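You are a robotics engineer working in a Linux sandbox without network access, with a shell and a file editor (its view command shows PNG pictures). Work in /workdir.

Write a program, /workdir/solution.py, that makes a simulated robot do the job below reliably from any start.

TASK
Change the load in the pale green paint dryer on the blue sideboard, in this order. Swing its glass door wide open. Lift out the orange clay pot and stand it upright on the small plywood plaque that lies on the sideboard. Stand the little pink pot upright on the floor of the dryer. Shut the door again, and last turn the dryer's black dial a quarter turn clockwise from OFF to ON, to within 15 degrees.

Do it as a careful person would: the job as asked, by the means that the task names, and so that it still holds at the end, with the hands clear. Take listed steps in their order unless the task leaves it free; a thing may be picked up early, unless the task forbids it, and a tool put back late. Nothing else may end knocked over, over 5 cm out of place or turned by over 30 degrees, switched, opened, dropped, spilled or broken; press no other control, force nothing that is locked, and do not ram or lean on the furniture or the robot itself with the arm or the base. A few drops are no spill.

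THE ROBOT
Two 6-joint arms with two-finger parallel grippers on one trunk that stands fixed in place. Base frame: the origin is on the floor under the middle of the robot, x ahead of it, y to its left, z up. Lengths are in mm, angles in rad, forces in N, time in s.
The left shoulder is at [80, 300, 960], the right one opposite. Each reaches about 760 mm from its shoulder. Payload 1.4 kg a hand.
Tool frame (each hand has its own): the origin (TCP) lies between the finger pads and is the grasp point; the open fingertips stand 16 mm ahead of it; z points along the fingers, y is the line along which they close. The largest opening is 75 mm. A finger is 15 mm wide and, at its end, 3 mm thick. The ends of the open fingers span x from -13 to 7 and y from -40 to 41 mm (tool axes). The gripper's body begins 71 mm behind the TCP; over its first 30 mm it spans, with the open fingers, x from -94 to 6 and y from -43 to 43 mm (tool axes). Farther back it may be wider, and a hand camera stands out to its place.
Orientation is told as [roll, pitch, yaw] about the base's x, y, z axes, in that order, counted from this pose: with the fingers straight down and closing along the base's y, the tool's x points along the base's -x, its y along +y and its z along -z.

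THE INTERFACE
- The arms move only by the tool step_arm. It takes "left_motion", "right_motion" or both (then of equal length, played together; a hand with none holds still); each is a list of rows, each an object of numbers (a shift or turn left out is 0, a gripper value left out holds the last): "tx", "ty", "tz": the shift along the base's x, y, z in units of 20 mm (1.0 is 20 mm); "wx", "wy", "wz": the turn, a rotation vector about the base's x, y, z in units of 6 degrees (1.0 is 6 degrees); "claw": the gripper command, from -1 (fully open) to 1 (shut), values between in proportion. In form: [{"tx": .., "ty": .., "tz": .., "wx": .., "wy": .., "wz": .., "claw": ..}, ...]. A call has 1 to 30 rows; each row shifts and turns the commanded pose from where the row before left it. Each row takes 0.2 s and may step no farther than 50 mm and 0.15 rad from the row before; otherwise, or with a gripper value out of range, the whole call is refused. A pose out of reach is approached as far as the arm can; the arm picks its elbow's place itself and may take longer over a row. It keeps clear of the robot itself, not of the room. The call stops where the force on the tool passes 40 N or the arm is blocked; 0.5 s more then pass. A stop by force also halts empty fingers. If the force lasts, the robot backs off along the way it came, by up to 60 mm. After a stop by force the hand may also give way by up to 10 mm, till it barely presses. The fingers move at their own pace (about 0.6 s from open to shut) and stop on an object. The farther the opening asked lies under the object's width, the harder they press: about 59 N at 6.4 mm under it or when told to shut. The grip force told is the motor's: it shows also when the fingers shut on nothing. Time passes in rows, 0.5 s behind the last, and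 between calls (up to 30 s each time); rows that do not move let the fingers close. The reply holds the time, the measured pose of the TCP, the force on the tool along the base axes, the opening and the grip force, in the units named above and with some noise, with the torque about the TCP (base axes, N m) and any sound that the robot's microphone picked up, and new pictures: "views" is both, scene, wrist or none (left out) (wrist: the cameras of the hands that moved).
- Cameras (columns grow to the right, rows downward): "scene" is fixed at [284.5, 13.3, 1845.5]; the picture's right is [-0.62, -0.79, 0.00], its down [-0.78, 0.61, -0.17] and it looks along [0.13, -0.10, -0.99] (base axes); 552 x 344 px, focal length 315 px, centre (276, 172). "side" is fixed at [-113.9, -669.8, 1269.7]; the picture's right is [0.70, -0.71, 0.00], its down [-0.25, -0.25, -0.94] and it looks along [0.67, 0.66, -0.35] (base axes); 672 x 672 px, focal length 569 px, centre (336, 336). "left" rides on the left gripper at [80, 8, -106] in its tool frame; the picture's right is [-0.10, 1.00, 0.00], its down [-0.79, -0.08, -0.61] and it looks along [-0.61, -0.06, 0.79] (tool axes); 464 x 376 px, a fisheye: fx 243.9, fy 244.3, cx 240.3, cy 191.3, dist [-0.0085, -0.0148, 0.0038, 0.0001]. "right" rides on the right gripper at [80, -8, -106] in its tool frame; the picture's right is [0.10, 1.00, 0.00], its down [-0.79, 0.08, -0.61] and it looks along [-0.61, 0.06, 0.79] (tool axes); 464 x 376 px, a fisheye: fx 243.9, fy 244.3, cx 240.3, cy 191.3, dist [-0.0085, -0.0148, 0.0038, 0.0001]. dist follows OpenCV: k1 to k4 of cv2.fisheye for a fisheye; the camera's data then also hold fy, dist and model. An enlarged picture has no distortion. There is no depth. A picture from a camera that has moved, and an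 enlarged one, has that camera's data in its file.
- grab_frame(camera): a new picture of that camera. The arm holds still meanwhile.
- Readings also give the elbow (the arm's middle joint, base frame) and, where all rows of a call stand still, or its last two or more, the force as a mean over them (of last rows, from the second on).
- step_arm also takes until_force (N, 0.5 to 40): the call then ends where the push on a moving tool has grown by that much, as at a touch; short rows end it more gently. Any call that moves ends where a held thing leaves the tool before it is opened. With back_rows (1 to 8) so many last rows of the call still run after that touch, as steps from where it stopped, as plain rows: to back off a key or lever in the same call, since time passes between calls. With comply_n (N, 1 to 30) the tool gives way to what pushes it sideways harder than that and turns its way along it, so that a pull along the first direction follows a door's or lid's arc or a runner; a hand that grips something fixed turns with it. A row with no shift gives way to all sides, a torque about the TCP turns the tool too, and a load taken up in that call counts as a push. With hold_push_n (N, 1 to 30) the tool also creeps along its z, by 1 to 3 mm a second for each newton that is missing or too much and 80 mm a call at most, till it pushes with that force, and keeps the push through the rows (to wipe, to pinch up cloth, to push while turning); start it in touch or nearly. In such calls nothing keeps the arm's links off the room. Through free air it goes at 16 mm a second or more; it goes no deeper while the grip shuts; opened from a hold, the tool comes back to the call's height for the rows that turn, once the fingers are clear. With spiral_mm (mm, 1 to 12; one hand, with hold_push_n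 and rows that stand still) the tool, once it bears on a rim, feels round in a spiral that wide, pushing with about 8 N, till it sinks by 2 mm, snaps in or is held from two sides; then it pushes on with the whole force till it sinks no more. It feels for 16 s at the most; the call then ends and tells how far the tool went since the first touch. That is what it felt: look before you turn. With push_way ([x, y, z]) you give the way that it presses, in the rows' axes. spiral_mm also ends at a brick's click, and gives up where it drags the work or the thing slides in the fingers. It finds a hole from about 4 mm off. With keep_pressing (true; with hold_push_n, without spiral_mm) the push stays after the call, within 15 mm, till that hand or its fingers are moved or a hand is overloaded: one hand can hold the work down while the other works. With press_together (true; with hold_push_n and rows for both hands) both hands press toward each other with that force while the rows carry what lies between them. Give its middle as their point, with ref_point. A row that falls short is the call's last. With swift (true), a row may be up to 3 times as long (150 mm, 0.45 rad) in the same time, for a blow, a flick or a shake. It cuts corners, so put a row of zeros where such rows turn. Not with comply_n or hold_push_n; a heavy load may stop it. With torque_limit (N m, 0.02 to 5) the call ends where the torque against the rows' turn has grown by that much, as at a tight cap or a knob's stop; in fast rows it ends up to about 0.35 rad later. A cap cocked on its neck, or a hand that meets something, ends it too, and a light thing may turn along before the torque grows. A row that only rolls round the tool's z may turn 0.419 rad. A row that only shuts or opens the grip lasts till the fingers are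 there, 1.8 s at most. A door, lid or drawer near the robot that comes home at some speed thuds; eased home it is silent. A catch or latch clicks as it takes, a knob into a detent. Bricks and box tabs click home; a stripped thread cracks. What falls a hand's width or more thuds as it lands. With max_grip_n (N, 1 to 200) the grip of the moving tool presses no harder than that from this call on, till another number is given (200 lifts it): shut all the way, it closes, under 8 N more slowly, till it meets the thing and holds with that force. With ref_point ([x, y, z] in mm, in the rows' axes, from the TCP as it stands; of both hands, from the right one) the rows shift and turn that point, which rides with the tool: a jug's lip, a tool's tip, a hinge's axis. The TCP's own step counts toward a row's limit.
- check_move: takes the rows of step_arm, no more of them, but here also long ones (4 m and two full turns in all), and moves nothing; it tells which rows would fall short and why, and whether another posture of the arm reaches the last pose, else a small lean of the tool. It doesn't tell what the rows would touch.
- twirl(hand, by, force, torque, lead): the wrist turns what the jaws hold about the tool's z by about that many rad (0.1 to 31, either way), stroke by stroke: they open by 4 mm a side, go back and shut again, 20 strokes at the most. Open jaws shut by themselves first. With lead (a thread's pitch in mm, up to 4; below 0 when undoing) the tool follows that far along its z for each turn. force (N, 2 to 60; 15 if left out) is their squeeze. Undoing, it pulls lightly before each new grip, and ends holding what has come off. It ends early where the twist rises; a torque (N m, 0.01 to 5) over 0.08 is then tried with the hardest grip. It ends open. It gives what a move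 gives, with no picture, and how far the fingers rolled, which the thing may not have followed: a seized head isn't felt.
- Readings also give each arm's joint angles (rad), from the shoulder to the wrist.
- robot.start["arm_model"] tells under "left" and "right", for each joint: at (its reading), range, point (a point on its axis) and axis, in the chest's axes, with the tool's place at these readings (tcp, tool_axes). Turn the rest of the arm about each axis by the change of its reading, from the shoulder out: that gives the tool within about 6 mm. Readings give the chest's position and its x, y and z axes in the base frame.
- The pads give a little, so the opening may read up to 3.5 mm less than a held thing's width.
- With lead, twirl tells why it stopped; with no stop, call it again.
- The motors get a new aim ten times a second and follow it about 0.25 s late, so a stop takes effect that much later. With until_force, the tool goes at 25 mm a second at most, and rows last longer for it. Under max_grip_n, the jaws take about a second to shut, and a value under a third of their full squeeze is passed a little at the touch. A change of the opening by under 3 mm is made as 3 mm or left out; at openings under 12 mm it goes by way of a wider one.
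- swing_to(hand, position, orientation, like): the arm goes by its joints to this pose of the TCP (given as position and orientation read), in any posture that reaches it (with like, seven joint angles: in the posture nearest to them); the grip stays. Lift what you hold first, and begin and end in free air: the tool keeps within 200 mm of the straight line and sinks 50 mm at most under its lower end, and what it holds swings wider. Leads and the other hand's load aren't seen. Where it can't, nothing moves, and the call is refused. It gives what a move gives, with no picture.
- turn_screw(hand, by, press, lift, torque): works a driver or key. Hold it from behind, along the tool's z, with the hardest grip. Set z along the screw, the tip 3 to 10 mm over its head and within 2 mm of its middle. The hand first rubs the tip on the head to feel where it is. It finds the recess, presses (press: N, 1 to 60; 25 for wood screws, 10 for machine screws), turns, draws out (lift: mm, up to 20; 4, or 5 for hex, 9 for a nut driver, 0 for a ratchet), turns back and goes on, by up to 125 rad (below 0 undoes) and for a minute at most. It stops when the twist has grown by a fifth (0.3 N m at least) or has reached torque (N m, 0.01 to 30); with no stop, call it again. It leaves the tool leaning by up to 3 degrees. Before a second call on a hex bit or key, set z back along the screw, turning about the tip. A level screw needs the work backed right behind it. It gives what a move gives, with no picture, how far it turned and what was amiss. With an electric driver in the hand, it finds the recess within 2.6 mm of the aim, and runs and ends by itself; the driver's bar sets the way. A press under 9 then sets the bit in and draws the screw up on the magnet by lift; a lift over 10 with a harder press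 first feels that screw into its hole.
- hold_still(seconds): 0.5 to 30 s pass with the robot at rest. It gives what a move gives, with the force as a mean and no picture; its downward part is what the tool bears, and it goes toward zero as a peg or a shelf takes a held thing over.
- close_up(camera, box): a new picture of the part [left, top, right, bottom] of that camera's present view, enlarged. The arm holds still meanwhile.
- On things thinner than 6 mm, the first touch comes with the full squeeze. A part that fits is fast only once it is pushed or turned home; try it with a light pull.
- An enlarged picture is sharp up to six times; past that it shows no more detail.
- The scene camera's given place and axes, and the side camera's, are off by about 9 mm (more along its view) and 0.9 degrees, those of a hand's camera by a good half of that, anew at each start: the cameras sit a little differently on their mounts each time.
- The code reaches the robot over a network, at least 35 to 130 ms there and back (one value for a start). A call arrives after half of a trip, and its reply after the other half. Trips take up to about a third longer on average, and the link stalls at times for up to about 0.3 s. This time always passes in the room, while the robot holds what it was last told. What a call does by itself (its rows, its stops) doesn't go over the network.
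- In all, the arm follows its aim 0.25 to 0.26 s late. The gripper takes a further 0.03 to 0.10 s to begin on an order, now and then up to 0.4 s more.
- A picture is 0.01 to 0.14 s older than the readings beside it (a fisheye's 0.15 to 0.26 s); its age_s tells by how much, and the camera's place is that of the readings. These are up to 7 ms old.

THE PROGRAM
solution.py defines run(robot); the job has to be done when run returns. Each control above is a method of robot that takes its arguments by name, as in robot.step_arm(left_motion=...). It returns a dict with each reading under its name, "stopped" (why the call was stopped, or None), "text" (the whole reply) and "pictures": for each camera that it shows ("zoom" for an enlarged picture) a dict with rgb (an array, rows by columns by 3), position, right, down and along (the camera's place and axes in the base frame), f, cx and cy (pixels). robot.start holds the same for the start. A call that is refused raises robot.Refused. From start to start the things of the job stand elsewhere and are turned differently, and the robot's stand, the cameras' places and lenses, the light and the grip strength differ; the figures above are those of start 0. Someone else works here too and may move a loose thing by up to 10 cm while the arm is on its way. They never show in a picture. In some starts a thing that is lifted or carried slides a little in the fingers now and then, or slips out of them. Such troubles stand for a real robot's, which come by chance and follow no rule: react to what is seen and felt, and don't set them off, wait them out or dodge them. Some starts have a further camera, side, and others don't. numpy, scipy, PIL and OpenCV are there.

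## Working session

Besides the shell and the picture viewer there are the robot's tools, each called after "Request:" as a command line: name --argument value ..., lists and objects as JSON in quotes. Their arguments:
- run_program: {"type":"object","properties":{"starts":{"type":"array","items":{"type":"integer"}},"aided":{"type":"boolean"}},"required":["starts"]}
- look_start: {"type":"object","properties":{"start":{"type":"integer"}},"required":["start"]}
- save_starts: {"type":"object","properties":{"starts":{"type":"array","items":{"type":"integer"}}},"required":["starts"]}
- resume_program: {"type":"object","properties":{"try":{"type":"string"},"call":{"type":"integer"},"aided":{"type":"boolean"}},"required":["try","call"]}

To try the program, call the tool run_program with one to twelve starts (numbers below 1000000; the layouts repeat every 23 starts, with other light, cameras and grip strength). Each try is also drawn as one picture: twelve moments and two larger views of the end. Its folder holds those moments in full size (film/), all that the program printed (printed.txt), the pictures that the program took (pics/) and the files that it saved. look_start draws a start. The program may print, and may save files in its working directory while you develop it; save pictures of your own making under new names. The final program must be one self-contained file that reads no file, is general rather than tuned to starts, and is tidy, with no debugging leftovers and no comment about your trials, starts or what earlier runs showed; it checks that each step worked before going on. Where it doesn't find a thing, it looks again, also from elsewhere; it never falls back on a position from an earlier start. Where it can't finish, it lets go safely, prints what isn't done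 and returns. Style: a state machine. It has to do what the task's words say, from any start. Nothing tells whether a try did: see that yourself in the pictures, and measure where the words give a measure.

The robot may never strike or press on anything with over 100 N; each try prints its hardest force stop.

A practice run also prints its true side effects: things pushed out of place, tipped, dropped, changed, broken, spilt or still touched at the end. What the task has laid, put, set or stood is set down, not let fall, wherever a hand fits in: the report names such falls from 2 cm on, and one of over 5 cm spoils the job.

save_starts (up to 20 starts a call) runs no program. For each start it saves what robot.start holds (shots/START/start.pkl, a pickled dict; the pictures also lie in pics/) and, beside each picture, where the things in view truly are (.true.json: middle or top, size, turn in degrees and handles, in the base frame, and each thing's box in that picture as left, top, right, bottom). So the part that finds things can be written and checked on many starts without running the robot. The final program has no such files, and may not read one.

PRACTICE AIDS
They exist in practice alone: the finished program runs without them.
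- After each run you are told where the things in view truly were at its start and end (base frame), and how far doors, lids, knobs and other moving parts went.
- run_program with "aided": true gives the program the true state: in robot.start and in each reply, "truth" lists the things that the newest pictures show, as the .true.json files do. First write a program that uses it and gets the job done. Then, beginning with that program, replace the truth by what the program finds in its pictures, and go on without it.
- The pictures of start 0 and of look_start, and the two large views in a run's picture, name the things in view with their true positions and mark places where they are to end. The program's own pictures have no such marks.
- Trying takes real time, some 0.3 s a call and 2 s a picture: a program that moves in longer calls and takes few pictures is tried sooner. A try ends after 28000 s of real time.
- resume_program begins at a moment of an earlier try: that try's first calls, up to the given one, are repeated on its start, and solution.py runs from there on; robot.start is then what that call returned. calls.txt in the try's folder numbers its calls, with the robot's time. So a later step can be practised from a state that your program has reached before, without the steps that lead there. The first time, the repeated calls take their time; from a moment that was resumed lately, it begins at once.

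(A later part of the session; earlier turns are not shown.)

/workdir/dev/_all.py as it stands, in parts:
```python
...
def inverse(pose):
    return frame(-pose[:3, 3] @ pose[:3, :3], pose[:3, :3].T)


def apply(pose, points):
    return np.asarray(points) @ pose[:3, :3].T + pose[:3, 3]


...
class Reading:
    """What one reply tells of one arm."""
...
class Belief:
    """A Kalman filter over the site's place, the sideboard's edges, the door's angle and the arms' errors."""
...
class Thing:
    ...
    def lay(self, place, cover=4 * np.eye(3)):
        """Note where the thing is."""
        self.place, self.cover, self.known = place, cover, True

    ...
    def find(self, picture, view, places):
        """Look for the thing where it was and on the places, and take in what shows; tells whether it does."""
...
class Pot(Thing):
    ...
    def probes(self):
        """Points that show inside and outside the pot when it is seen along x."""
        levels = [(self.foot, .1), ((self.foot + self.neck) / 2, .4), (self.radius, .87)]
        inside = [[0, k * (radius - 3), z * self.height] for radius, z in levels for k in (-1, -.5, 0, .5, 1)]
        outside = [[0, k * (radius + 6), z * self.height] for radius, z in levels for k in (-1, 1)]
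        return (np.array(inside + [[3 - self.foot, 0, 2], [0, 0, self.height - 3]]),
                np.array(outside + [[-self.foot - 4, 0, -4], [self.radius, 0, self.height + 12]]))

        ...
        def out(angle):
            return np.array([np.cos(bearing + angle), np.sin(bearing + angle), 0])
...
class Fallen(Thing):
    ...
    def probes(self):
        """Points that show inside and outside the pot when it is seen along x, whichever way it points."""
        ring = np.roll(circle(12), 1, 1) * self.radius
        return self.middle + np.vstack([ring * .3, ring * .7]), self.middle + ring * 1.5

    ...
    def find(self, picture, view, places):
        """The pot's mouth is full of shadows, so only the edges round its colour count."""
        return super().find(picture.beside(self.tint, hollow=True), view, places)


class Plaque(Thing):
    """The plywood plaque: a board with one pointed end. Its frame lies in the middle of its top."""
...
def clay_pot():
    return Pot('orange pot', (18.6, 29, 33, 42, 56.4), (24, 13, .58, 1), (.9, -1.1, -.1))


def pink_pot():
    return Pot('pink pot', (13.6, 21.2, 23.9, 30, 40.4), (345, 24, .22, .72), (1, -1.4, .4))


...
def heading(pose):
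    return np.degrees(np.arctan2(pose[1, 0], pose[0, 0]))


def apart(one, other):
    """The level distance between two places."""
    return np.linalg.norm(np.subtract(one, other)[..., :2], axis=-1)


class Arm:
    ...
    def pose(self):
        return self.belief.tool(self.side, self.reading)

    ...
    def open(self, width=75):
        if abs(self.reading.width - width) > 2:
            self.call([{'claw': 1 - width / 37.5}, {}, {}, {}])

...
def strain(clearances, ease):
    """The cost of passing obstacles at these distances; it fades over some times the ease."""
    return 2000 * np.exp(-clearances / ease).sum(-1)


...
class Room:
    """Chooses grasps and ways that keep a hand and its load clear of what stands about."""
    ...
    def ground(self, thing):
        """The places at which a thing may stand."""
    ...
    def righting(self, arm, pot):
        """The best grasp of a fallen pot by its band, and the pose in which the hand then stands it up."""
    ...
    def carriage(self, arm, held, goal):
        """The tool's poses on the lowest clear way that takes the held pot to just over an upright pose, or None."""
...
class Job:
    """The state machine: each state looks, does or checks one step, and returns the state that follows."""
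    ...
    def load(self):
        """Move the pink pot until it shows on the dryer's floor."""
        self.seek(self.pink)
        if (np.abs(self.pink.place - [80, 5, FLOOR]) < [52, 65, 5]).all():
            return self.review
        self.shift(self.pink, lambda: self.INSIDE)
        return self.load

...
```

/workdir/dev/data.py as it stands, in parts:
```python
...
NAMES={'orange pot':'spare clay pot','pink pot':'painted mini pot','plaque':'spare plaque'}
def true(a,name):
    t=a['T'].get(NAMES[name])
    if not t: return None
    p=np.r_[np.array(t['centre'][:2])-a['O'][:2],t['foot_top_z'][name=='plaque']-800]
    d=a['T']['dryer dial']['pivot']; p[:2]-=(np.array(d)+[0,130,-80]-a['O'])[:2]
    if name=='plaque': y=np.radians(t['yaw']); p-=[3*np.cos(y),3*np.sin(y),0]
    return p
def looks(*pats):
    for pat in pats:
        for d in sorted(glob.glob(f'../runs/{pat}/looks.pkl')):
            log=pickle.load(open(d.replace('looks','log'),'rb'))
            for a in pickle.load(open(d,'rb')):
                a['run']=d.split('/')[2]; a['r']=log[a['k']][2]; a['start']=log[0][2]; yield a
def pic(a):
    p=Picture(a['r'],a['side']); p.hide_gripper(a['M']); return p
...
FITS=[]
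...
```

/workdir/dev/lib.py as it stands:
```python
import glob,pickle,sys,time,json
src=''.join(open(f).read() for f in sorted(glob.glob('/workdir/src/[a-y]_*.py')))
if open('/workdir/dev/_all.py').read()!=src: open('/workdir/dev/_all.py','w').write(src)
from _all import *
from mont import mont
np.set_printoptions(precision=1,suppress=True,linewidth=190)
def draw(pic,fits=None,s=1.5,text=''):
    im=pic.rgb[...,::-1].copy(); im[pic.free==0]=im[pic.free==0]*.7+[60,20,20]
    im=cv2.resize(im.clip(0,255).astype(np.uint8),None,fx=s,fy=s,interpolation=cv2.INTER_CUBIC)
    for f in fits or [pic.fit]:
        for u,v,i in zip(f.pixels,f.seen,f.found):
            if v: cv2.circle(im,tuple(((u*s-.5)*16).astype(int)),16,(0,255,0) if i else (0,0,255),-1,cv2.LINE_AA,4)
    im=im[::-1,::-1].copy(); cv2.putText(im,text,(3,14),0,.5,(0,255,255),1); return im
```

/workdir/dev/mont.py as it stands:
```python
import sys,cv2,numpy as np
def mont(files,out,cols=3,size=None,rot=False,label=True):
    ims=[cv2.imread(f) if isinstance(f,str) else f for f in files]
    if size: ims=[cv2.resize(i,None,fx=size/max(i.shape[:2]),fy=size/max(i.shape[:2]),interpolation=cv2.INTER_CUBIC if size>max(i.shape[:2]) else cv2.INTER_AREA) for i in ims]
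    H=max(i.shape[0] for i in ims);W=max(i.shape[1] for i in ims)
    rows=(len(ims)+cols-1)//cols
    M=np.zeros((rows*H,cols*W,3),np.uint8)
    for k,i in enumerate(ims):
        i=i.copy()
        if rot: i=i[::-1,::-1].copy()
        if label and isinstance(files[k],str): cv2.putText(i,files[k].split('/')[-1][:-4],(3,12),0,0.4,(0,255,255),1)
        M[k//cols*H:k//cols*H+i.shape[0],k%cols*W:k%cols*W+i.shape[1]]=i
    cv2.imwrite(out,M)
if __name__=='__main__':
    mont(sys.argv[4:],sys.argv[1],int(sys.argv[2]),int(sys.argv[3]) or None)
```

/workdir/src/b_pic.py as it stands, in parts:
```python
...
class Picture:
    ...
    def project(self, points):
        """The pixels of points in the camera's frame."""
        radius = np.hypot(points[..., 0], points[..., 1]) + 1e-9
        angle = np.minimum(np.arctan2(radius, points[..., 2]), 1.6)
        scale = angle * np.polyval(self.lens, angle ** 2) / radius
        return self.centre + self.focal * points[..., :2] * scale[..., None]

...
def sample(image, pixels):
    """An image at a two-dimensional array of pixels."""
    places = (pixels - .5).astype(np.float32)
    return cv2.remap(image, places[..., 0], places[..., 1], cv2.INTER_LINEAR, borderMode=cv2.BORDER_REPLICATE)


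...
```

```bash
cd /workdir; cat src/z_dev.py dev/tip.py; cat dev/t45.py
```

```text
# ---- development only
import pickle, time
np.set_printoptions(precision=1, suppress=True, linewidth=190)
class Rec:
    def __init__(s, robot):
        s.r = robot; s.start = robot.start; s.Refused = robot.Refused; s.log = [('start', {}, robot.start, '')]; s.notes = []; s.T = {}; s.O = None; s.looks = []; s.last = robot.start
        s.take(robot.start)
        if s.T: s.O = np.array(s.T['dryer dial']['pivot']) + [0, 130, -80]
    def take(s, r): s.T.update({t['name']: t for t in r.get('truth', [])})
    def true(s, name):
        t = s.T.get({'orange pot': 'spare clay pot', 'pink pot': 'painted mini pot', 'plaque': 'spare plaque'}[name])
        if not t: return None
        p = np.r_[np.array(t['centre'][:2]) - s.O[:2], t['foot_top_z'][name == 'plaque'] - 800]
        if name == 'plaque': y = np.radians(t['yaw']); p -= [3 * np.cos(y), 3 * np.sin(y), 0]
        return p
    def note(s, *a, show=False):
        t = ' '.join(str(x) for x in a); s.notes.append(f"[{len(s.log) - 1} {s.last['time_s']:.0f}s] {t}")
        if show: print(s.notes[-1])
    def __getattr__(s, name):
        def f(**k):
            r = getattr(s.r, name)(**k); s.log.append((name, k, dict(r), '')); s.last = r; s.take(r)
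            snd = [l for l in r['text'].split('\n') if any(w in l.lower() for w in ('sound', 'heard', 'stopped', 'reach', 'short'))]
            if snd: s.note('#', snd, show='click' not in str(snd))
            return r
        return f
def run(robot):
    rec = Rec(robot); job = Job(rec)
    def wrap(cls, name, before=None, after=None):
        f = getattr(cls, name)
        def g(self, *a, **k):
            if before: before(self, *a, **k)
            r = f(self, *a, **k)
            if after: after(self, r, *a, **k)
            return r
        setattr(cls, name, g)
    fits = []
    wrap(Matcher, 'fit', after=lambda m, r, *a, **k: fits.append(r))
    for n in ('survey', 'open_door', 'unload', 'load', 'review', 'shut_door', 'switch_on', 'stand_up', 'recover', 'withdraw'): wrap(Job, n, lambda j, n=n: rec.note('==', n))
    last = {}
    def looked(j, p, arm, **k):
        for th in (j.clay, j.pink, j.plaque):
            t = rec.true(th.name)
            if t is None: continue
            if th in last and apart(t, last[th]) > 4 and not (last.get('held') is th or arm.pot is th): rec.note('MOVED', th.name, last[th], t, 'hand', arm.pose[:3, 3], show=True)
            last[th] = t
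        last['held'] = arm.pot
        f = fits[-1]; rec.looks.append(dict(k=len(rec.log) - 1, side=arm.side, C=j.belief.camera(p), M=j.belief.mount(p), tool=arm.pose, state=j.belief.state.copy(), cover=j.belief.cover.copy(), bodies=j.bodies(), fit=tuple(f), T=dict(rec.T), O=rec.O, held=arm.held if arm.pot else None))
        rec.note('look', arm.side, f.found.sum(), f.seen.sum(), arm.pose[:3, 3], 'w', arm.reading.width, 'F', arm.reading.force, 'door %.1f' % j.belief.door, rec.T.get('dryer door', {}).get('now'))
    wrap(Job, 'look', after=looked)
    def sighted(j, r, thing, p):
        t = rec.true(thing.name); e = None if t is None or not r else (apply(upright(thing.place, thing.yaw) @ thing.rest, Z * thing.radius * .85) - t) * [1, 1, 0] if isinstance(thing, Fallen) else thing.place - t
        rec.note('   sight', thing.name, f'FALLEN {thing.yaw:.0f}' if isinstance(thing, Fallen) else '', thing.place if r else None, 'true', t, 'err', e, show=e is not None and np.abs(e).max() > 7)
    wrap(Job, 'sight', after=sighted)
    wrap(Job, 'take', lambda j, arm, pot, p: rec.note('take', arm.side, pot.name, pot.place, f'{p.cost:.0f}/y{heading(p.pose):.0f}/p{np.degrees(np.arcsin(-p.held[2,2])):.0f}/h{inverse(p.held)[2,3]:.0f}/r{np.degrees(np.arcsin(p.held[1,2])):.0f}/a{p.approach[1][1]}/s{-inverse(p.held)[0,3]:.0f}', show=True))
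    def inspected(j, p, arm):
        P = arm.pose @ arm.held; t = rec.true(arm.pot.name)
        if last.get('origin') is arm.origin and (np.linalg.norm(gap(last['h'], arm.held)[:3]) > 4 or t is not None and np.linalg.norm(t - P[:3, 3]) > 6): rec.note('SLID', arm.pot.name, gap(last['h'], arm.held) * [1, 1, 1, 57, 57, 57], 'err', t is not None and P[:3, 3] - t, show=True)
        last['origin'], last['h'] = arm.origin, arm.held
        rec.note('   held', arm.held[:3, 3], 'at', P[:3, 3], 'lean', np.degrees(P[:2, 2]), 'true', t, rec.T.get('spare clay pot' if arm.pot is j.clay else 'painted mini pot', {}).get('tilt'))
    wrap(Job, 'inspect', after=inspected)
    wrap(Job, 'let_go', lambda j, arm: rec.note('let_go', (arm.pose @ arm.held)[:3, 3], arm.reading.force))
    wrap(Belief, 'rediscover', after=lambda b, r, *a: r and rec.note('REDISCOVERED', b.state[:9], show=True))
    wrap(Job, 'peek', lambda j, arm: rec.note('peek'))
    wrap(Belief, 'dial', after=lambda b, r, p: rec.note('dial', r, rec.T.get('dryer dial', {}).get('now')))
    wrap(Arm, 'close', after=lambda a, r, f: rec.note('close', r))
    wrap(Arm, 'learn', lambda a: rec.note('      miss', gap(a.reading.pose, a.chain.forward(a.goal))[:3]))
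    wrap(Trouble, '__init__', lambda t, why: rec.note('TROUBLE', why))
    if 'harness' in globals(): harness(job, rec)
    try: job.run()
    finally:
        print('calls', len(rec.log), 'time', rec.last['time_s'])
        pickle.dump(rec.log, open('log.pkl', 'wb')); pickle.dump(rec.looks, open('looks.pkl', 'wb')); open('notes.txt', 'w').write('\n'.join(rec.notes) + '\n')

def harness(j, rec):
    """Development only: tip a pot over once, and take pictures of it from many places."""
    rng = np.random.default_rng(int(abs(rec.start['left_position'][0] * 1000 + rec.start['right_position'][1] * 77 + rec.start['left_contact_force'][0] * 1234)))
    victim = j.clay if rng.random() < SHARE else j.pink; mode = rng.choice(MODES)
    real = j.bring; shots = []
    def bring(arm, goals):
        pot = arm.pot
        if pot is not victim: return real(arm, goals)
        j.bring = real
        if mode == 'sill':
            goal = np.array([rng.uniform(-.85, -.45) * pot.foot, rng.uniform(-20, 20), 25])
            if pot is j.pink: real(arm, lambda: [[-54, -10, 0]]); arm.move(shifted(arm.pose, 20 * Z), 8)
            arm.reach(upright(goal, heading(arm.pose @ arm.held)) @ inverse(arm.held), 8, 2)
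            arm.call([{'claw': -1}, {'tx': -.5}, {'tx': -.6}, {'tx': -.5}, {}]); arm.command = shifted(arm.command, -32 * X)
        else:
            real(arm, lambda: GOAL)
            P = arm.pose @ arm.held; roll = rng.choice([-1, 1]) * 55; yaw = rng.uniform(-25, 25)
            Q = upright(P[:3, 3] * [1, 1, 0] + Z * (pot.height / 2 + 22), heading(P) + yaw) @ frame(axes=turn(X * np.radians(roll))) @ frame(-Z * pot.height / 2)
            arm.move(shifted(arm.pose, 15 * Z), 10); arm.move(Q @ inverse(arm.held), 10)
            arm.open(75); arm.move(backed(arm.pose, 60, 30), 10); arm.move(aim(arm.pose[:3, 3], heading(P), 30), 10)
        if mode == 'sill': arm.close(15)
        arm.span = np.inf
        rec.note('HARNESS', mode, pot.name, show=True)
        if SHOOT:
            pot.lay((arm.pose @ arm.held)[:3, 3] * [1, 1, 0]); arm.pot = None; arm.open(75); arm.follow(through([backed(arm.pose, *s) for s in Room.LEVEL], 10))
            j.look(arm); pot.place = rec.true(pot.name) * [1, 1, 0]; pot.known = False
            rec.note('LIES', [t for t in rec.T.values() if 'pot' in t['name']], show=True)
            spot = pot.place
            extra = [(a, aim(spot + [dx, 0, dz], a.bearing(spot), p)) for a in (j.left, j.right) for dx, dz, p in ((0, 200, 72), (-50, 170, 62), (-80, 60, 28))]
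            views = j.lookouts(pot)[:4] + [(a, p) for a, p in extra if a.reaches([p]) and j.room.clearances([p], hand(75)).min() > 15]
            for a, pose in sorted(views, key=lambda v: v[0] is not arm):
                with suppress(Trouble):
                    j.travel(a, pose); j.look(a); rec.note('SHOT', pot.name)
            j.next_step = lambda: None; j.oriented = True
        raise Trouble('harness')
    GOAL = [[rng.uniform(-60, -45), rng.uniform(-60, 20), 0]]
    j.bring = bring
from data import *
ims=[]
for spec in sys.argv[1:]:
    d,ks=spec.split(':'); d='../runs/'+d
    log=pickle.load(open(d+'/log.pkl','rb')); looks={l['k']:l for l in pickle.load(open(d+'/looks.pkl','rb'))}
    for k in map(int,ks.split(',')):
        L=looks[k]; p=Picture(log[k][2],L['side']); p.hide_gripper(L['M']); ims.append(crop(p,[],np.array([232,188]),f'{d[-7:]} {k}',.8,186,150))
mont(ims,'v.png',4)
```

```bash
cd /workdir/runs; for s in 0 9; do echo "=== $s"; awk '/HARNESS/{f=1} f' 028_start$s/notes.txt | grep -v "miss " | cut -c1-190 | head -70; done
```

```text
=== 0
[40 97s] HARNESS sill orange pot
[40 97s] TROUBLE harness
[40 97s] == recover
[41 97s] look right 174 242 [-35.4  12.6  63.8] w 0.0 F [ 2.3  0.7 -0.5] door 105.0 104.6
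[41 97s] TROUBLE the orange pot slipped out of the fingers
[41 97s] let_go [-33.6  13.9  39.1] [ 2.3  0.7 -0.5]
[44 104s] look right 239 296 [-115.    12.8  116.5] w 74.9 F [ 5.3  3.4 -1.8] door 104.9 104.6
[44 104s]    sight orange pot  None true [-45.   6. -21.] err None
[44 104s]    sight orange pot FALLEN 27 [-74.2   4.5   2.4] true [-45.   6. -21.] err [-11.4   7.7   0. ]
[44 104s] TROUBLE the orange pot has tipped over
[44 104s] == recover
[44 104s] == stand_up
[46 108s] look right 204 298 [-110.   -13.6  149.5] w 74.9 F [-7.8 -5.  -2.4] door 104.8 104.6
[46 108s]    sight orange pot FALLEN 66 [-62.5  -1.2   0.7] true [-45.   6. -21.] err [-9.2 11.   0. ]
[46 108s] TROUBLE the orange pot cannot be stood up as it lies
[46 108s] == recover
[46 108s] == unload
[48 111s] look right 220 282 [-152.2  -52.9  120.6] w 74.9 F [4.1 3.  0.3] door 104.6 104.6
[48 111s]    sight orange pot  None true [-45.   6. -21.] err None
[48 111s]    sight orange pot FALLEN 1 [-62.2   7.   -1.8] true [-45.   6. -21.] err [2.8 1.5 0. ]
[48 111s] TROUBLE the orange pot has tipped over
[48 111s] == recover
[48 111s] == stand_up
[50 114s] look right 281 358 [-134.7  -37.6  194.7] w 74.9 F [-6.3 -4.  -3.2] door 104.3 104.6
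[50 114s]    sight orange pot FALLEN -3 [-65.8   4.8  -1.7] true [-45.   6. -21.] err [-0.8 -2.3  0. ]
[50 114s] take right orange pot [-65.8   4.8  -1.7] 15/y-3/p-3/h34/r0/a16/s0
[52 120s] look right 288 390 [-133.7    8.2   88.5] w 74.9 F [-1.5 -2.1  2.5] door 104.3 104.6
[52 120s]    sight orange pot FALLEN -3 [-66.3   4.7  -1.5] true [-45.   6. -21.] err [-1.3 -2.4  0. ]
[54 123s] look right 201 419 [-97.9   5.3  62.5] w 74.9 F [-2.7 -1.7  2.1] door 104.3 104.6
[54 123s]    sight orange pot FALLEN -3 None true [-45.   6. -21.] err None
[54 123s] TROUBLE the orange pot is not where it was
[54 123s] == recover
[54 123s] == unload
[56 130s] look right 223 286 [-155.2  -46.2  114.4] w 74.9 F [-0.2  1.1  1.7] door 104.3 104.6
[56 130s]    sight orange pot  None true [-45.   6. -21.] err None
[56 130s]    sight orange pot FALLEN 1 [-63.2   6.3  -1.5] true [-45.   6. -21.] err [1.8 0.7 0. ]
[56 130s] TROUBLE the orange pot has tipped over
[56 130s] == recover
[56 130s] == stand_up
[58 134s] look right 293 365 [-136.7  -38.6  197.3] w 74.9 F [-6.  -3.5 -2.5] door 104.1 104.6
[58 134s]    sight orange pot FALLEN 4 [-63.4   5.   -1.6] true [-45.   6. -21.] err [1.6 0.5 0. ]
[58 134s] take right orange pot [-63.4   5.   -1.6] 9/y4/p-3/h34/r0/a16/s0
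[60 139s] look right 311 385 [-130.9   -1.6   93.4] w 74.9 F [-0.4 -3.5  2.4] door 104.1 104.6
[60 139s]    sight orange pot FALLEN 4 None true [-45.   6. -21.] err None
[60 139s] TROUBLE the orange pot is not where it was
[60 139s] == recover
[60 139s] == unload
[62 143s] look right 232 288 [-151.9  -46.8  116.7] w 74.9 F [-3.7 -0.8 -0.8] door 103.9 104.6
[62 143s]    sight orange pot  None true [-45.   6. -21.] err None
[62 143s]    sight orange pot FALLEN 2 [-64.3   5.6  -1.3] true [-45.   6. -21.] err [0.7 0.3 0. ]
[62 143s] TROUBLE the orange pot has tipped over
[62 143s] == withdraw
=== 9
[41 95s] HARNESS sill orange pot
[41 95s] TROUBLE harness
[41 95s] == recover
[42 96s] look right 132 170 [-39.4 -17.2  46. ] w 49.8 F [ 2.1  1.1 -2.5] door 104.5 103.8
[42 96s] TROUBLE the orange pot slipped out of the fingers
[42 96s] let_go [-39.4 -16.8  17.6] [ 2.1  1.1 -2.5]
[45 102s] look right 232 285 [-117.3  -30.   105.3] w 74.7 F [ 2.7  3.8 -0.9] door 104.2 103.8
[45 102s]    sight orange pot  None true [-46. -20. -21.] err None
[45 102s]    sight orange pot FALLEN -80 [-43.   -2.1  -2.4] true [-46. -20. -21.] err [ 6.7 -1.8  0. ]
[45 102s] TROUBLE the orange pot has tipped over
[45 102s] == recover
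[45 102s] == stand_up
[47 106s] look right 279 371 [-109.   -53.3  195.6] w 74.7 F [-5.4 -3.9 -3. ] door 103.8 103.8
[47 106s]    sight orange pot FALLEN 2 [-68.5 -23.   -0.4] true [-46. -20. -21.] err [-2.5 -2.4  0. ]
[47 106s] take right orange pot [-68.5 -23.   -0.4] 18/y2/p3/h34/r0/a16/s-0
[49 111s] look right 277 359 [-136.2  -31.2   92.8] w 74.7 F [-2.  -3.2  1.6] door 103.7 103.8
[49 111s]    sight orange pot FALLEN -1 [-69.6 -21.2  -0.6] true [-46. -20. -21.] err [-3.6 -1.5  0. ]
[52 115s] look right 197 407 [-100.3  -23.6   66. ] w 74.7 F [-2.7 -2.   2.5] door 103.7 103.8
[52 115s]    sight orange pot FALLEN 3 [-68.5 -22.1  -0.4] true [-46. -20. -21.] err [-2.5 -1.2  0. ]
[54 120s] close 63.6
[54 120s] TROUBLE the orange pot cannot be carried as it lies
[54 120s] == recover
[55 122s] look right 84 298 [-68.5 -21.7  34. ] w 63.6 F [-2.6 -2.1  2.2] door 103.7 103.8
[55 122s]    held [13.5  0.  47.3] at [-22.  -20.1  18.1] lean [-54.2  -1.8] true [-46. -20. -21.] 73
[55 122s] TROUBLE the orange pot cannot be set down as it is held
[55 122s] let_go [-22.  -20.1  18.1] [-2.6 -2.1  2.2]
[55 122s] TROUBLE the right hand cannot reach [-22. -20.  47.]
[58 130s] look right 285 361 [-146.4  -25.2   93.2] w 75.0 F [ 2.2  2.6 -1.9] door 103.6 103.8
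[58 130s]    sight orange pot  None true [-46. -20. -21.] err None
[58 130s]    sight orange pot FALLEN 2 [-70.6 -20.3  -0.4] true [-46. -20. -21.] err [-4.6  0.4  0. ]
[58 130s] TROUBLE the orange pot has tipped over
[58 130s] == recover
[58 130s] == stand_up
[60 136s] look right 181 263 [-101.6  -41.3  146.3] w 75.0 F [-9.6 -7.7 -3.4] door 103.4 103.8
[60 136s]    sight orange pot FALLEN 1 [-67.  -22.   -0.4] true [-46. -20. -21.] err [-1.  -1.7  0. ]
[60 136s] take right orange pot [-67.  -22.   -0.4] 19/y1/p3/h34/r0/a16/s-0
[62 141s] look right 271 353 [-132.3  -25.    95.2] w 75.0 F [-1.1 -2.7  2.1] door 103.4 103.8
[62 141s]    sight orange pot FALLEN -1 [-68.7 -20.2  -0.6] true [-46. -20. -21.] err [-2.7 -0.4  0. ]
[64 144s] look right 188 409 [-98.6 -21.6  66.1] w 75.0 F [-3.2 -2.3  2.8] door 103.4 103.8
[64 144s]    sight orange pot FALLEN 2 [-67.5 -21.3  -0.4] true [-46. -20. -21.] err [-1.5 -0.7  0. ]
[66 149s] close 63.3
[66 149s] TROUBLE the orange pot cannot be carried as it lies
[66 149s] == recover
[67 150s] look right 83 295 [-66.1 -20.5  34.2] w 63.3 F [-2.6 -2.3  1.7] door 103.4 103.8
[67 150s]    held [13.5  0.  47.3] at [-19.5 -19.8  18.4] lean [-54.3  -0.8] true [-45. -19. -21.] 73
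[67 150s] TROUBLE the orange pot cannot be set down as it is held
[67 150s] let_go [-19.5 -19.8  18.4] [-2.6 -2.3  1.7]
[67 150s] TROUBLE the right hand cannot reach [-20. -20.  47.]
[70 159s] look right 271 357 [-142.8  -23.3   94.4] w 75.0 F [ 2.3  2.5 -2.9] door 103.3 103.8
[70 159s]    sight orange pot  None true [-45. -19. -21.] err None
[70 159s]    sight orange pot FALLEN -3 [-70.8 -18.6  -0.4] true [-45. -19. -21.] err [-5.8 -0.7  0. ]
[70 159s] TROUBLE the orange pot has tipped over
[70 159s] == recover
[70 159s] == stand_up
[72 165s] look right 178 259 [-103.   -40.4  142.4] w 75.0 F [-3.3 -2.7 -1.2] door 103.0 103.8
[72 165s]    sight orange pot FALLEN 4 [-65.3 -19.3  -0.2] true [-45. -19. -21.] err [-0.3  1.   0. ]
[72 165s] take right orange pot [-65.3 -19.3  -0.2] 16/y4/p3/h34/r0/a16/s-0
[74 170s] look right 282 355 [-131.2  -28.6   94.8] w 75.0 F [-0.2 -0.8  0.5] door 103.0 103.8
[74 170s]    sight orange pot FALLEN -0 [-67.  -18.4  -0.6] true [-45. -19. -21.] err [-2.   0.6  0. ]
[76 173s] look right 187 407 [-96.9 -19.8  67.7] w 75.0 F [-2.7 -2.4  1.7] door 103.0 103.8
[76 173s]    sight orange pot FALLEN -2 [-66.6 -19.4  -0.3] true [-45. -19. -21.] err [-1.6 -1.3  0. ]
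[78 178s] close 63.3
[78 178s] TROUBLE the orange pot cannot be carried as it lies
[78 178s] == recover
[79 179s] look right 82 287 [-65.2 -19.   33. ] w 63.3 F [-2.7 -2.5  2.3] door 103.0 103.8
[79 179s]    held [13.5  0.  47.3] at [-18.7 -15.7  17.2] lean [-54.1  -3.8] true [-45. -18. -21.] 73
[79 179s] TROUBLE the orange pot cannot be set down as it is held
[79 179s] let_go [-18.7 -15.7  17.2] [-2.7 -2.5  2.3]
[79 179s] TROUBLE the right hand cannot reach [-19. -16.  47.]
[82 188s] look right 273 353 [-142.1  -25.6   91.3] w 75.0 F [ 2.3  2.8 -2.8] door 103.0 103.8
```

```bash
cd /workdir/runs; for s in 10 13; do echo "=== $s"; awk '/HARNESS/{f=1} f' 028_start$s/notes.txt | grep -v "miss " | cut -c1-190 | head -42; done; cat ../dev/data.py | head -60; cat ../dev/t44.py
```

```text
=== 10
[41 90s] HARNESS sill orange pot
[41 90s] TROUBLE harness
[41 90s] == recover
[42 91s] look left 137 220 [-31.2  15.2  58.1] w 0.0 F [0.  0.2 0.2] door 105.5 104.7
[42 91s] TROUBLE the orange pot slipped out of the fingers
[42 91s] let_go [-29.4  14.3  30.4] [0.  0.2 0.2]
[45 97s] look left 195 252 [-111.1   14.3  116.2] w 74.9 F [ 3.9 -2.  -0.6] door 105.3 104.7
[45 97s]    sight orange pot  None true [-53.  19. -22.] err None
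[45 97s]    sight orange pot FALLEN -28 [-78.7  22.3   2.2] true [-53.  19. -22.] err [-8. -6.  0.]
[45 97s] TROUBLE the orange pot has tipped over
[45 97s] == recover
[45 97s] == stand_up
[49 103s] look left 193 261 [-116.6   36.7  153.9] w 74.9 F [ 6.4 -3.1  0.9] door 105.4 104.7
[49 103s]    sight orange pot FALLEN 3 [-74.6  20.6   0. ] true [-53.  19. -22.] err [-1.6  2.8  0. ]
[49 103s] take right orange pot [-74.6  20.6   0. ] 14/y3/p-3/h34/r0/a16/s0
[52 115s] look right 259 318 [-135.8   12.4   93.2] w 74.9 F [-1.2 -3.   3.1] door 105.4 104.7
[52 115s]    sight orange pot FALLEN 2 [-73.7  21.3  -0.2] true [-53.  19. -22.] err [-0.7  2.8  0. ]
[55 119s] look right 182 406 [-102.8   19.5   66.6] w 74.9 F [-0.5 -2.6  0.8] door 105.4 104.7
[55 119s]    sight orange pot FALLEN 2 None true [-53.  19. -22.] err None
[55 119s] TROUBLE the orange pot is not where it was
[55 119s] == recover
[55 119s] == unload
[57 124s] look right 239 290 [-155.3  -39.3  121.1] w 74.9 F [-3.8 -3.   0. ] door 105.1 104.7
[57 124s]    sight orange pot  None true [-53.  19. -22.] err None
[57 124s]    sight orange pot FALLEN -3 [-73.1  20.2  -0. ] true [-53.  19. -22.] err [-0.1  0.1  0. ]
[57 124s] TROUBLE the orange pot has tipped over
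[57 124s] == recover
[57 124s] == stand_up
[59 127s] look right 253 371 [-140.3  -29.4  200.4] w 74.9 F [-6.4 -3.8 -3.4] door 104.5 104.7
[59 127s]    sight orange pot FALLEN 0 [-74.3  18.9  -0.1] true [-53.  19. -22.] err [-1.3  0.   0. ]
[59 127s] take right orange pot [-74.3  18.9  -0.1] 16/y0/p-3/h34/r0/a16/s0
[61 133s] look right 261 323 [-137.9   17.    95.3] w 74.9 F [-1.6 -2.3  2.5] door 104.5 104.7
[61 133s]    sight orange pot FALLEN 2 [-73.2  21.2  -0.3] true [-53.  19. -22.] err [-0.2  2.9  0. ]
[63 136s] look right 189 406 [-103.4   20.2   68.2] w 74.9 F [-2.9 -3.5  2.7] door 104.5 104.7
[63 136s]    sight orange pot FALLEN 2 None true [-53.  19. -22.] err None
[63 136s] TROUBLE the orange pot is not where it was
[63 136s] == recover
[63 136s] == unload
[65 141s] look right 244 288 [-155.1  -40.3  120.5] w 74.9 F [-3.9 -2.2  0. ] door 104.4 104.7
[65 141s]    sight orange pot  None true [-53.  19. -22.] err None
[65 141s]    sight orange pot FALLEN -2 [-72.7  20.1  -0.2] true [-53.  19. -22.] err [0.3 0.2 0. ]
[65 141s] TROUBLE the orange pot has tipped over
=== 13
[43 93s] HARNESS sill orange pot
[43 93s] TROUBLE harness
[43 93s] == recover
[44 94s] look left 106 153 [-46.2 -12.6  36.8] w 57.9 F [ 2.9 -2.1  0.2] door 103.9 103.4
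[44 94s] TROUBLE the orange pot slipped out of the fingers
[44 94s] let_go [-43.6 -14.3  15.9] [ 2.9 -2.1  0.2]
[47 100s] look left 224 250 [-124.6  -11.7   94.1] w 74.9 F [ 3.1 -2.2 -2.3] door 103.6 103.4
[47 100s]    sight orange pot  None true [-54. -14. -17.] err None
[47 100s]    sight orange pot FALLEN -1 [-80.4 -12.3   2.4] true [-54. -14. -17.] err [-6.4  1.5  0. ]
[47 100s] TROUBLE the orange pot has tipped over
[47 100s] == recover
[47 100s] == stand_up
[49 105s] look left 202 291 [-117.5    2.2  151.2] w 74.9 F [-5.8  2.3 -1.3] door 103.6 103.4
[49 105s]    sight orange pot FALLEN -3 [-77.4 -10.8   2.5] true [-54. -14. -17.] err [-3.4  2.2  0. ]
[49 105s] take right orange pot [-77.4 -10.8   2.5] 16/y-3/p3/h34/r0/a16/s-0
[52 116s] look right 272 341 [-141.1  -10.5  100.2] w 74.9 F [-2.8 -3.2  2.3] door 103.6 103.4
[52 116s]    sight orange pot FALLEN -7 [-78.5 -12.1   1.3] true [-54. -14. -17.] err [-4.6 -0.6  0. ]
[54 120s] look right 205 422 [-109.1  -10.    69.7] w 74.9 F [-1.5 -2.5  1.9] door 103.6 103.4
[54 120s]    sight orange pot FALLEN -5 [-75.3 -13.8   1.2] true [-54. -14. -17.] err [-1.4 -1.5  0. ]
[56 125s] close 63.4
[58 136s] let_go [ -80.  -284.5   19.6] [-12.6  -2.3  -1.8]
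[64 146s] MOVED orange pot [-54. -14. -17.] [ -78. -282.    0.] hand [-161.5 -292.2   88. ]
[64 146s] look right 192 203 [-161.5 -292.2   88. ] w 74.9 F [4.8 0.8 0.4] door 103.6 103.4
[64 146s]    sight orange pot  [ -77.5 -282.2   -0.2] true [ -78. -282.    0.] err [ 0.5 -0.2 -0.2]
[64 146s] == unload
[64 146s] take right orange pot [ -77.5 -282.2   -0.2] 12/y7/p37/h29/r0/a4/s0
[65 148s] look right 198 204 [-161.1 -291.6   87.6] w 74.9 F [ 5.5  0.3 -0.2] door 103.5 103.4
[65 148s]    sight orange pot  [ -78.1 -281.6   -0.3] true [ -78. -282.    0.] err [-0.1  0.4 -0.3]
[67 153s] look right 214 259 [-122.4 -287.1   40.8] w 74.9 F [-3.4 -0.3  1.9] door 103.6 103.4
[67 153s]    sight orange pot  [ -77.4 -281.3    0.3] true [ -78. -282.    0.] err [0.6 0.7 0.3]
[72 161s] close 61.4
[77 167s] MOVED pink pot [  -7. -243.    0.] [  43. -207.    0.] hand [ -80.2 -281.    31.1]
[77 167s] look right 164 215 [ -80.2 -281.    31.1] w 61.4 F [-0.1 -0.1 -2.4] door 103.6 103.4
[77 167s]    held [18.3  1.  18.2] at [ -77.2 -279.6    5.4] lean [ 1.5 -0. ] true [ -78. -281.    5.] 0
[77 167s]    sight pink pot  None true [  43. -207.    0.] err None
[79 172s] look right 94 104 [ -66.4 -426.9   30.8] w 61.4 F [-5.2  1.5  1.1] door 103.6 103.4
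[79 172s]    held [18.1  1.3 18.6] at [ -62.6 -426.2    5.1] lean [ 1.2 -0.3] true [ -64. -426.    5.] 0
[79 172s]    sight pink pot  [  41.5 -208.7   -0.2] true [  43. -207.    0.] err [-1.5 -1.7 -0.2]
[79 172s]    sight plaque  None true [ -46.5 -522.3    6. ] err None
[81 175s] look right 87 106 [ -64.4 -467.8   37.6] w 61.4 F [-3.6  0.3  0.9] door 103.6 103.4
[81 175s]    held [17.8  0.9 19.1] at [ -59.8 -467.9   11.8] lean [ 1.  -0.4] true [ -61. -467.   12.] 1
[81 175s]    sight plaque  [ -47.2 -521.9    6.8] true [ -46.5 -522.3    6. ] err [-0.7  0.4  0.8]
from lib import *
NAMES={'orange pot':'spare clay pot','pink pot':'painted mini pot','plaque':'spare plaque'}
def true(a,name):
    t=a['T'].get(NAMES[name])
    if not t: return None
    p=np.r_[np.array(t['centre'][:2])-a['O'][:2],t['foot_top_z'][name=='plaque']-800]
    d=a['T']['dryer dial']['pivot']; p[:2]-=(np.array(d)+[0,130,-80]-a['O'])[:2]
    if name=='plaque': y=np.radians(t['yaw']); p-=[3*np.cos(y),3*np.sin(y),0]
    return p
def looks(*pats):
    for pat in pats:
        for d in sorted(glob.glob(f'../runs/{pat}/looks.pkl')):
            log=pickle.load(open(d.replace('looks','log'),'rb'))
            for a in pickle.load(open(d,'rb')):
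                a['run']=d.split('/')[2]; a['r']=log[a['k']][2]; a['start']=log[0][2]; yield a
def pic(a):
    p=Picture(a['r'],a['side']); p.hide_gripper(a['M']); return p
def crop(p,fits,c,text,s=2,w=200,h=150):
    im=p.rgb[...,::-1].copy(); im=255*(im/255)**.6; im[p.free==0]=im[p.free==0]*.8+[40,10,10]
    im=cv2.resize(im.clip(0,255).astype(np.uint8),None,fx=s,fy=s,interpolation=cv2.INTER_CUBIC)
    for f in fits:
        for u,v,i in zip(f.pixels,f.seen,f.found):
            if v: cv2.circle(im,tuple(((u*s-.5)*16).astype(int)),16,(0,255,0) if i else (0,0,255),-1,cv2.LINE_AA,4)
    im=cv2.getRectSubPix(im,(2*w,2*h),tuple(float(x) for x in c*s))[::-1,::-1].copy(); cv2.putText(im,text,(3,14),0,.45,(0,255,255),1); return im
FITS=[]
_f=Matcher.fit
def _g(self,*a,**k):
    r=_f(self,*a,**k); FITS.append(r); return r
Matcher.fit=_g
from data import *
D={}
for d in sorted(glob.glob('../runs/023_*')):
    log=pickle.load(open(d+'/log.pkl','rb')); L=pickle.load(open(d+'/looks.pkl','rb'))
    a=[l for l in L if l['held'] is not None][0]
    class R: start=log[0][2]; Refused=KeyError
    j=Job(R); j.belief.state=a['state']; j.right.reading=Reading(log[a['k']][2],'right')
    out=[]; t0=time.time()
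    for pot in (j.clay,j.pink):
        j.plaque.lay(true(a,'plaque')); j.pink.lay(true(a,'pink pot')); j.clay.lay(true(a,'plaque'))
        for place,yaw in [([-62,0,0],y) for y in (-30,-22,-15,-8,50,60,70)]:
            pot.place=pot.fallen.place=np.array(place,float); pot.fallen.yaw=yaw
            try:
                take,put=j.room.righting(j.right,pot); out.append('%3d'%take.cost)
            except Trouble: out.append('  -')
    print(d[-2:],a['state'][:2].round(),*out,'%.0fs'%((time.time()-t0)/6),flush=True)
```

```bash
cd /workdir/dev; cat lib.py; cat t42.py; cat > t46.py <<'EOF'
from data import *
d='../runs/028_start9'
log=pickle.load(open(d+'/log.pkl','rb')); L={l['k']:l for l in pickle.load(open(d+'/looks.pkl','rb'))}
a=L[52]
class R: start=log[0][2]; Refused=KeyError
j=Job(R); j.belief.state=a['state']; arm=j.right; arm.reading=Reading(log[47][2],'right')
j.plaque.lay(true(a,'plaque')); j.pink.lay(true(a,'pink pot')); pot=j.clay
print(a['state'][:9].round(1), j.plaque.place, j.pink.place)
pot.place=pot.fallen.place=np.array([-68.5,-23,-.4]); pot.fallen.yaw=2
take,put=j.room.righting(arm,pot); print(take.cost,put.cost,put.pose[:3,3],heading(put.pose))
arm.reading=Reading(log[54][2],'right'); arm.pot,arm.held=pot,put.held
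f=arm.reaches
def g(way,lee=.3):
    r=f(way,lee); print('reaches',r,[ (p[:3,3].round().tolist(), f([p],lee)) for p in way[::4]]); return r
arm.reaches=g
c=j.room.clearances
def h(poses,points,ign=None):
    r=c(poses,points,ign); s=strain(r,2).reshape(-1,10); print(s.min(1).round().astype(int).tolist(), s.argmin(1).tolist()); return r
j.room.clearances=h
print(j.room.carriage(arm,take.held,put.pose) is not None)
EOF
python t46.py 2>&1 | cut -c1-420
```

```text
import glob,pickle,sys,time,json
src=''.join(open(f).read() for f in sorted(glob.glob('/workdir/src/[a-y]_*.py')))
if open('/workdir/dev/_all.py').read()!=src: open('/workdir/dev/_all.py','w').write(src)
from _all import *
from mont import mont
np.set_printoptions(precision=1,suppress=True,linewidth=190)
def draw(pic,fits=None,s=1.5,text=''):
    im=pic.rgb[...,::-1].copy(); im[pic.free==0]=im[pic.free==0]*.7+[60,20,20]
    im=cv2.resize(im.clip(0,255).astype(np.uint8),None,fx=s,fy=s,interpolation=cv2.INTER_CUBIC)
    for f in fits or [pic.fit]:
        for u,v,i in zip(f.pixels,f.seen,f.found):
            if v: cv2.circle(im,tuple(((u*s-.5)*16).astype(int)),16,(0,255,0) if i else (0,0,255),-1,cv2.LINE_AA,4)
    im=im[::-1,::-1].copy(); cv2.putText(im,text,(3,14),0,.5,(0,255,255),1); return im
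from data import *
import re
from multiprocessing import Pool
def cases(pat):
  for d in sorted(glob.glob(pat)):
    log=pickle.load(open(d+'/log.pkl','rb')); looks={l['k']:l for l in pickle.load(open(d+'/looks.pkl','rb'))}
    N=open(d+'/notes.txt').read(); name='orange' if re.search('HARNESS \w+ orange',N) else 'pink'
    for m in re.finditer(r'\[(\d+) \d+s\] (SHOT|LIES)',N):
        k=int(m.group(1)); yield d,k,name,log[0][2],log[k][2],looks[k]
C=list(cases('../runs/027_*'))
def variant(v):
    kind,inset=v[:2]
    Fallen.inset=inset
    if kind=='ring':
        def shaded(self,picture,within):
            mask=ndimage.binary_fill_holes(ndimage.binary_closing(picture.tinted(*self.tint),iterations=2))
            p=picture.likened(within,self.tint,self.colour); p.telling=ndimage.binary_dilation(mask,iterations=v[2])&~ndimage.binary_erosion(mask,iterations=v[3]); return p
        Fallen.shaded=shaded
    R=[]
    for d,k,name,start,r,L in C:
        B=Belief(start); B.state=L['state']; p=Picture(r,L['side']); p.hide_gripper(L['M'])
        pot=clay_pot() if name=='orange' else pink_pot(); room=Room(B,[pot],Plaque()); F=pot.fallen; F.colour=pot.colour
        t=L['T']['spare clay pot' if name=='orange' else 'painted mini pot']; true=np.r_[np.array(t['centre'][:2])-L['O'][:2],0]
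        view=inverse(L['C']); places=room.ground(pot); places=places[apart(places,true)<220]
        FITS.clear(); ok=F.find(p,view,places); f=max(FITS,key=lambda f:f.found.sum())
        eye=L['C'][:3,3]; el=np.degrees(np.arctan2(eye[2]-27,apart(eye,true)))
        R.append([t['tilt']>0,el,ok,f.found.mean(),apart(apply(upright(F.place,F.yaw)@F.rest,Z*pot.height/2),true) if ok else np.nan])
    R=np.array(R); L=R[R[:,0]>0]; U=R[R[:,0]==0]
    return f"{v} found {L[:,2].sum():.0f}/{len(L)} share {np.percentile(L[:,3]*100,[10,50,90])} err low {np.nanpercentile(L[L[:,1]<10,4],[50,90])} mid {np.nanpercentile(L[(L[:,1]>10)&(L[:,1]<40),4],[50,90])} high {np.nanpercentile(L[L[:,1]>40,4],[50,90])} | upright {U[:,2].sum():.0f}/{len(U)} {np.percentile(U[:,3]*100,[50,90])}"
if __name__=='__main__':
    V=eval(sys.argv[1])
    with Pool(min(8,len(V)),maxtasksperchild=1) as P:
        for s in P.imap(variant,V): print(s)
[ 592.4   81.4  800.3   -0.  -104.5  351.7  200.1    0.   103.7] [ -61.2 -456.     6. ] [ -67. -261.    0.]
17.50435351706178 12.04452832788229 [ -78. -360.    0.] 4.747514877920386
[0, 0, 0, 0, 0, 0, 2, 7, 8, 8, 7, 7, 6, 1, 0, 0, 0, 0, 0, 0, 0, 0, 0, 0, 0, 0, 0, 0, 0, 0] [9, 9, 9, 9, 5, 2, 1, 0, 0, 0, 0, 0, 0, 1, 4, 9, 9, 9, 9, 9, 9, 9, 9, 9, 9, 9, 9, 9, 9, 9]
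[0, 0, 0, 0, 0, 0, 0, 1, 5, 6, 6, 6, 6, 5, 1, 0, 0, 0, 0, 0, 0, 0, 0, 0, 0, 0, 0, 0, 0, 0, 0, 0] [9, 9, 9, 9, 9, 5, 2, 1, 0, 0, 0, 0, 0, 0, 1, 4, 9, 9, 9, 9, 9, 9, 9, 9, 9, 9, 9, 9, 9, 9, 9, 9]
[0, 0, 0, 0, 0, 0, 2, 9, 27, 40, 40, 40, 40, 19, 5, 1, 0, 0, 0, 0, 0, 0, 0, 0, 0, 0, 0, 0, 0, 0, 0, 0, 0] [9, 9, 9, 9, 9, 9, 1, 0, 0, 0, 0, 0, 0, 0, 1, 5, 9, 9, 9, 9, 9, 9, 9, 9, 9, 9, 9, 9, 9, 9, 9, 9, 9]
[0, 0, 0, 0, 0, 0, 143, 2011, 2428, 2993, 3119, 3125, 3131, 3136, 2561, 2236, 2004, 138, 0, 0, 0, 0, 0, 0, 0, 0, 0, 0, 0, 0, 0, 0, 0, 0, 0] [9, 9, 9, 9, 9, 9, 9, 9, 1, 0, 0, 0, 0, 0, 0, 2, 9, 9, 9, 9, 9, 9, 9, 9, 9, 9, 9, 9, 9, 9, 9, 9, 9, 9, 9]
[0, 0, 0, 0, 0, 0, 0, 9, 2001, 2011, 2321, 4000, 4000, 4000, 2731, 4000, 4000, 4000, 2703, 2055, 1460, 554, 2, 0, 0, 0, 0, 0, 0, 0, 0, 0, 0, 0, 0, 0, 0, 0, 0, 0, 0] [9, 9, 9, 9, 9, 9, 9, 9, 9, 9, 9, 9, 9, 9, 7, 9, 9, 9, 9, 9, 9, 9, 9, 9, 9, 9, 9, 9, 9, 9, 9, 9, 9, 9, 9, 9, 9, 9, 9, 9, 9]
[0, 0, 0, 0, 0, 0, 0, 0, 2, 24, 2002, 2007, 2011, 2013, 2072, 2284, 2573, 2572, 2572, 2532, 2385, 2150, 2011, 2008, 2053, 2149, 2001, 2000, 2000, 2000, 2000, 2000, 16, 0, 0, 0, 0, 0, 0, 0, 0, 0, 0, 0, 0, 0, 0] [9, 9, 9, 9, 9, 9, 9, 9, 9, 9, 9, 9, 9, 9, 9, 9, 9, 9, 9, 9, 9, 9, 9, 9, 9, 9, 9, 9, 9, 9, 9, 9, 9, 9, 9, 9, 9, 9, 9, 9, 9, 9, 9, 9, 9, 9, 9]
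reaches False [([-69.0, -22.0, 46.0], True), ([-70.0, -68.0, 46.0], True), ([-71.0, -115.0, 46.0], True), ([-72.0, -162.0, 46.0], True), ([-74.0, -208.0, 88.0], True), ([-75.0, -255.0, 88.0], True), ([-76.0, -302.0, 88.0], True), ([-78.0, -348.0, 46.0], False)]
reaches False [([-69.0, -22.0, 46.0], True), ([-78.0, -57.0, 46.0], True), ([-78.0, -103.0, 46.0], True), ([-78.0, -150.0, 46.0], True), ([-78.0, -197.0, 76.0], True), ([-78.0, -243.0, 88.0], True), ([-78.0, -290.0, 88.0], True), ([-78.0, -337.0, 60.0], False)]
reaches False [([-69.0, -22.0, 46.0], True), ([-66.0, -57.0, 46.0], True), ([-66.0, -103.0, 46.0], True), ([-66.0, -150.0, 46.0], True), ([-66.0, -197.0, 76.0], True), ([-66.0, -243.0, 88.0], True), ([-66.0, -290.0, 88.0], True), ([-66.0, -337.0, 63.0], False), ([-78.0, -360.0, 46.0], False)]
False
```

```bash
cd /workdir/dev; nproc; cat > t47.py <<'EOF'
from data import *
from multiprocessing import Pool
# does the finder of fallen pots answer to upright ones?
A=[a for a in looks('023_*','027_*','028_*') if a['held'] is None]
def one(i):
    a=A[i]; out=[]
    B=Belief(a['start']); B.state=a['state']; view=inverse(a['C']); eye=a['C'][:3,3]
    for pot in (clay_pot(),pink_pot()):
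        t=true(a,pot.name)
        if t is None or a['T'][NAMES[pot.name]].get('tilt',0)>5 or np.linalg.norm(eye-t)>330: continue
        p=pic(a)
        if sample(p.free,p.project(apply(view,t+pot.probes()[0]))[None]).mean()<.3: continue
        room=Room(B,[pot],Plaque()); places=room.ground(pot); places=places[apart(places,t)<220]
        up=pot.find(p,view,places); F=pot.fallen; F.place=t; FITS.clear(); ok=F.find(p,view,places)
        f=max(FITS,key=lambda f:f.found.sum()) if FITS else None
        out.append((a['run'],a['k'],pot.name,up,ok,np.degrees(np.arctan2(eye[2]-t[2]-27,apart(eye,t))),0 if f is None else f.found.sum()/max(1,f.seen.sum()),0 if f is None else f.seen.mean()))
    return out
if __name__=='__main__':
    with Pool(8) as P: R=sum(P.map(one,range(len(A))),[])
    pickle.dump(R,open('fp.pkl','wb'))
    for n in ('orange pot','pink pot'):
        for lo,hi in ((-90,5),(5,25),(25,90)):
            r=[x for x in R if x[2]==n and lo<=x[5]<hi]
            print(n,lo,hi,len(r),'upright found',sum(x[3] for x in r),'fallen found',sum(x[4] for x in r),'fallen only',sum(x[4] and not x[3] for x in r),np.percentile([x[6]*100 for x in r] or [0],[50,90,100]))
    print([(x[0],x[1],x[2][:2],round(x[5]),round(x[6],2),round(x[7],2)) for x in R if x[4] and not x[3]])
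EOF
time OMP_NUM_THREADS=1 OPENBLAS_NUM_THREADS=1 python t47.py
```

```text
2
orange pot -90 5 79 upright found 53 fallen found 11 fallen only 5 [54.8 66.7 91.7]
orange pot 5 25 121 upright found 107 fallen found 8 fallen only 4 [47.9 62.5 79.3]
orange pot 25 90 16 upright found 14 fallen found 0 fallen only 0 [51.  58.3 60.4]
pink pot -90 5 93 upright found 46 fallen found 11 fallen only 0 [41.7 68.8 86.4]
pink pot 5 25 98 upright found 96 fallen found 5 fallen only 0 [58.3 64.6 77.1]
pink pot 25 90 13 upright found 11 fallen found 10 fallen only 0 [72.9 87.9 91.7]
[('023_start37', 68, 'or', 15, np.float64(0.67), np.float64(1.0)), ('023_start38', 56, 'or', -2, np.float64(0.92), np.float64(0.5)), ('023_start39', 13, 'or', 2, np.float64(0.69), np.float64(1.0)), ('023_start45', 55, 'or', 8, np.float64(0.67), np.float64(1.0)), ('027_start0', 13, 'or', 3, np.float64(0.79), np.float64(1.0)), ('027_start4', 54, 'or', 7, np.float64(0.79), np.float64(1.0)), ('027_start4', 57, 'or', 6, np.float64(0.79), np.float64(0.6)), ('027_start5', 13, 'or', 3, np.float64(0.73), np.float64(1.0)), ('027_start7', 17, 'or', 1, np.float64(0.67), np.float64(1.0))]
real	2m14.988s
user	4m24.366s
sys	0m1.381s
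```

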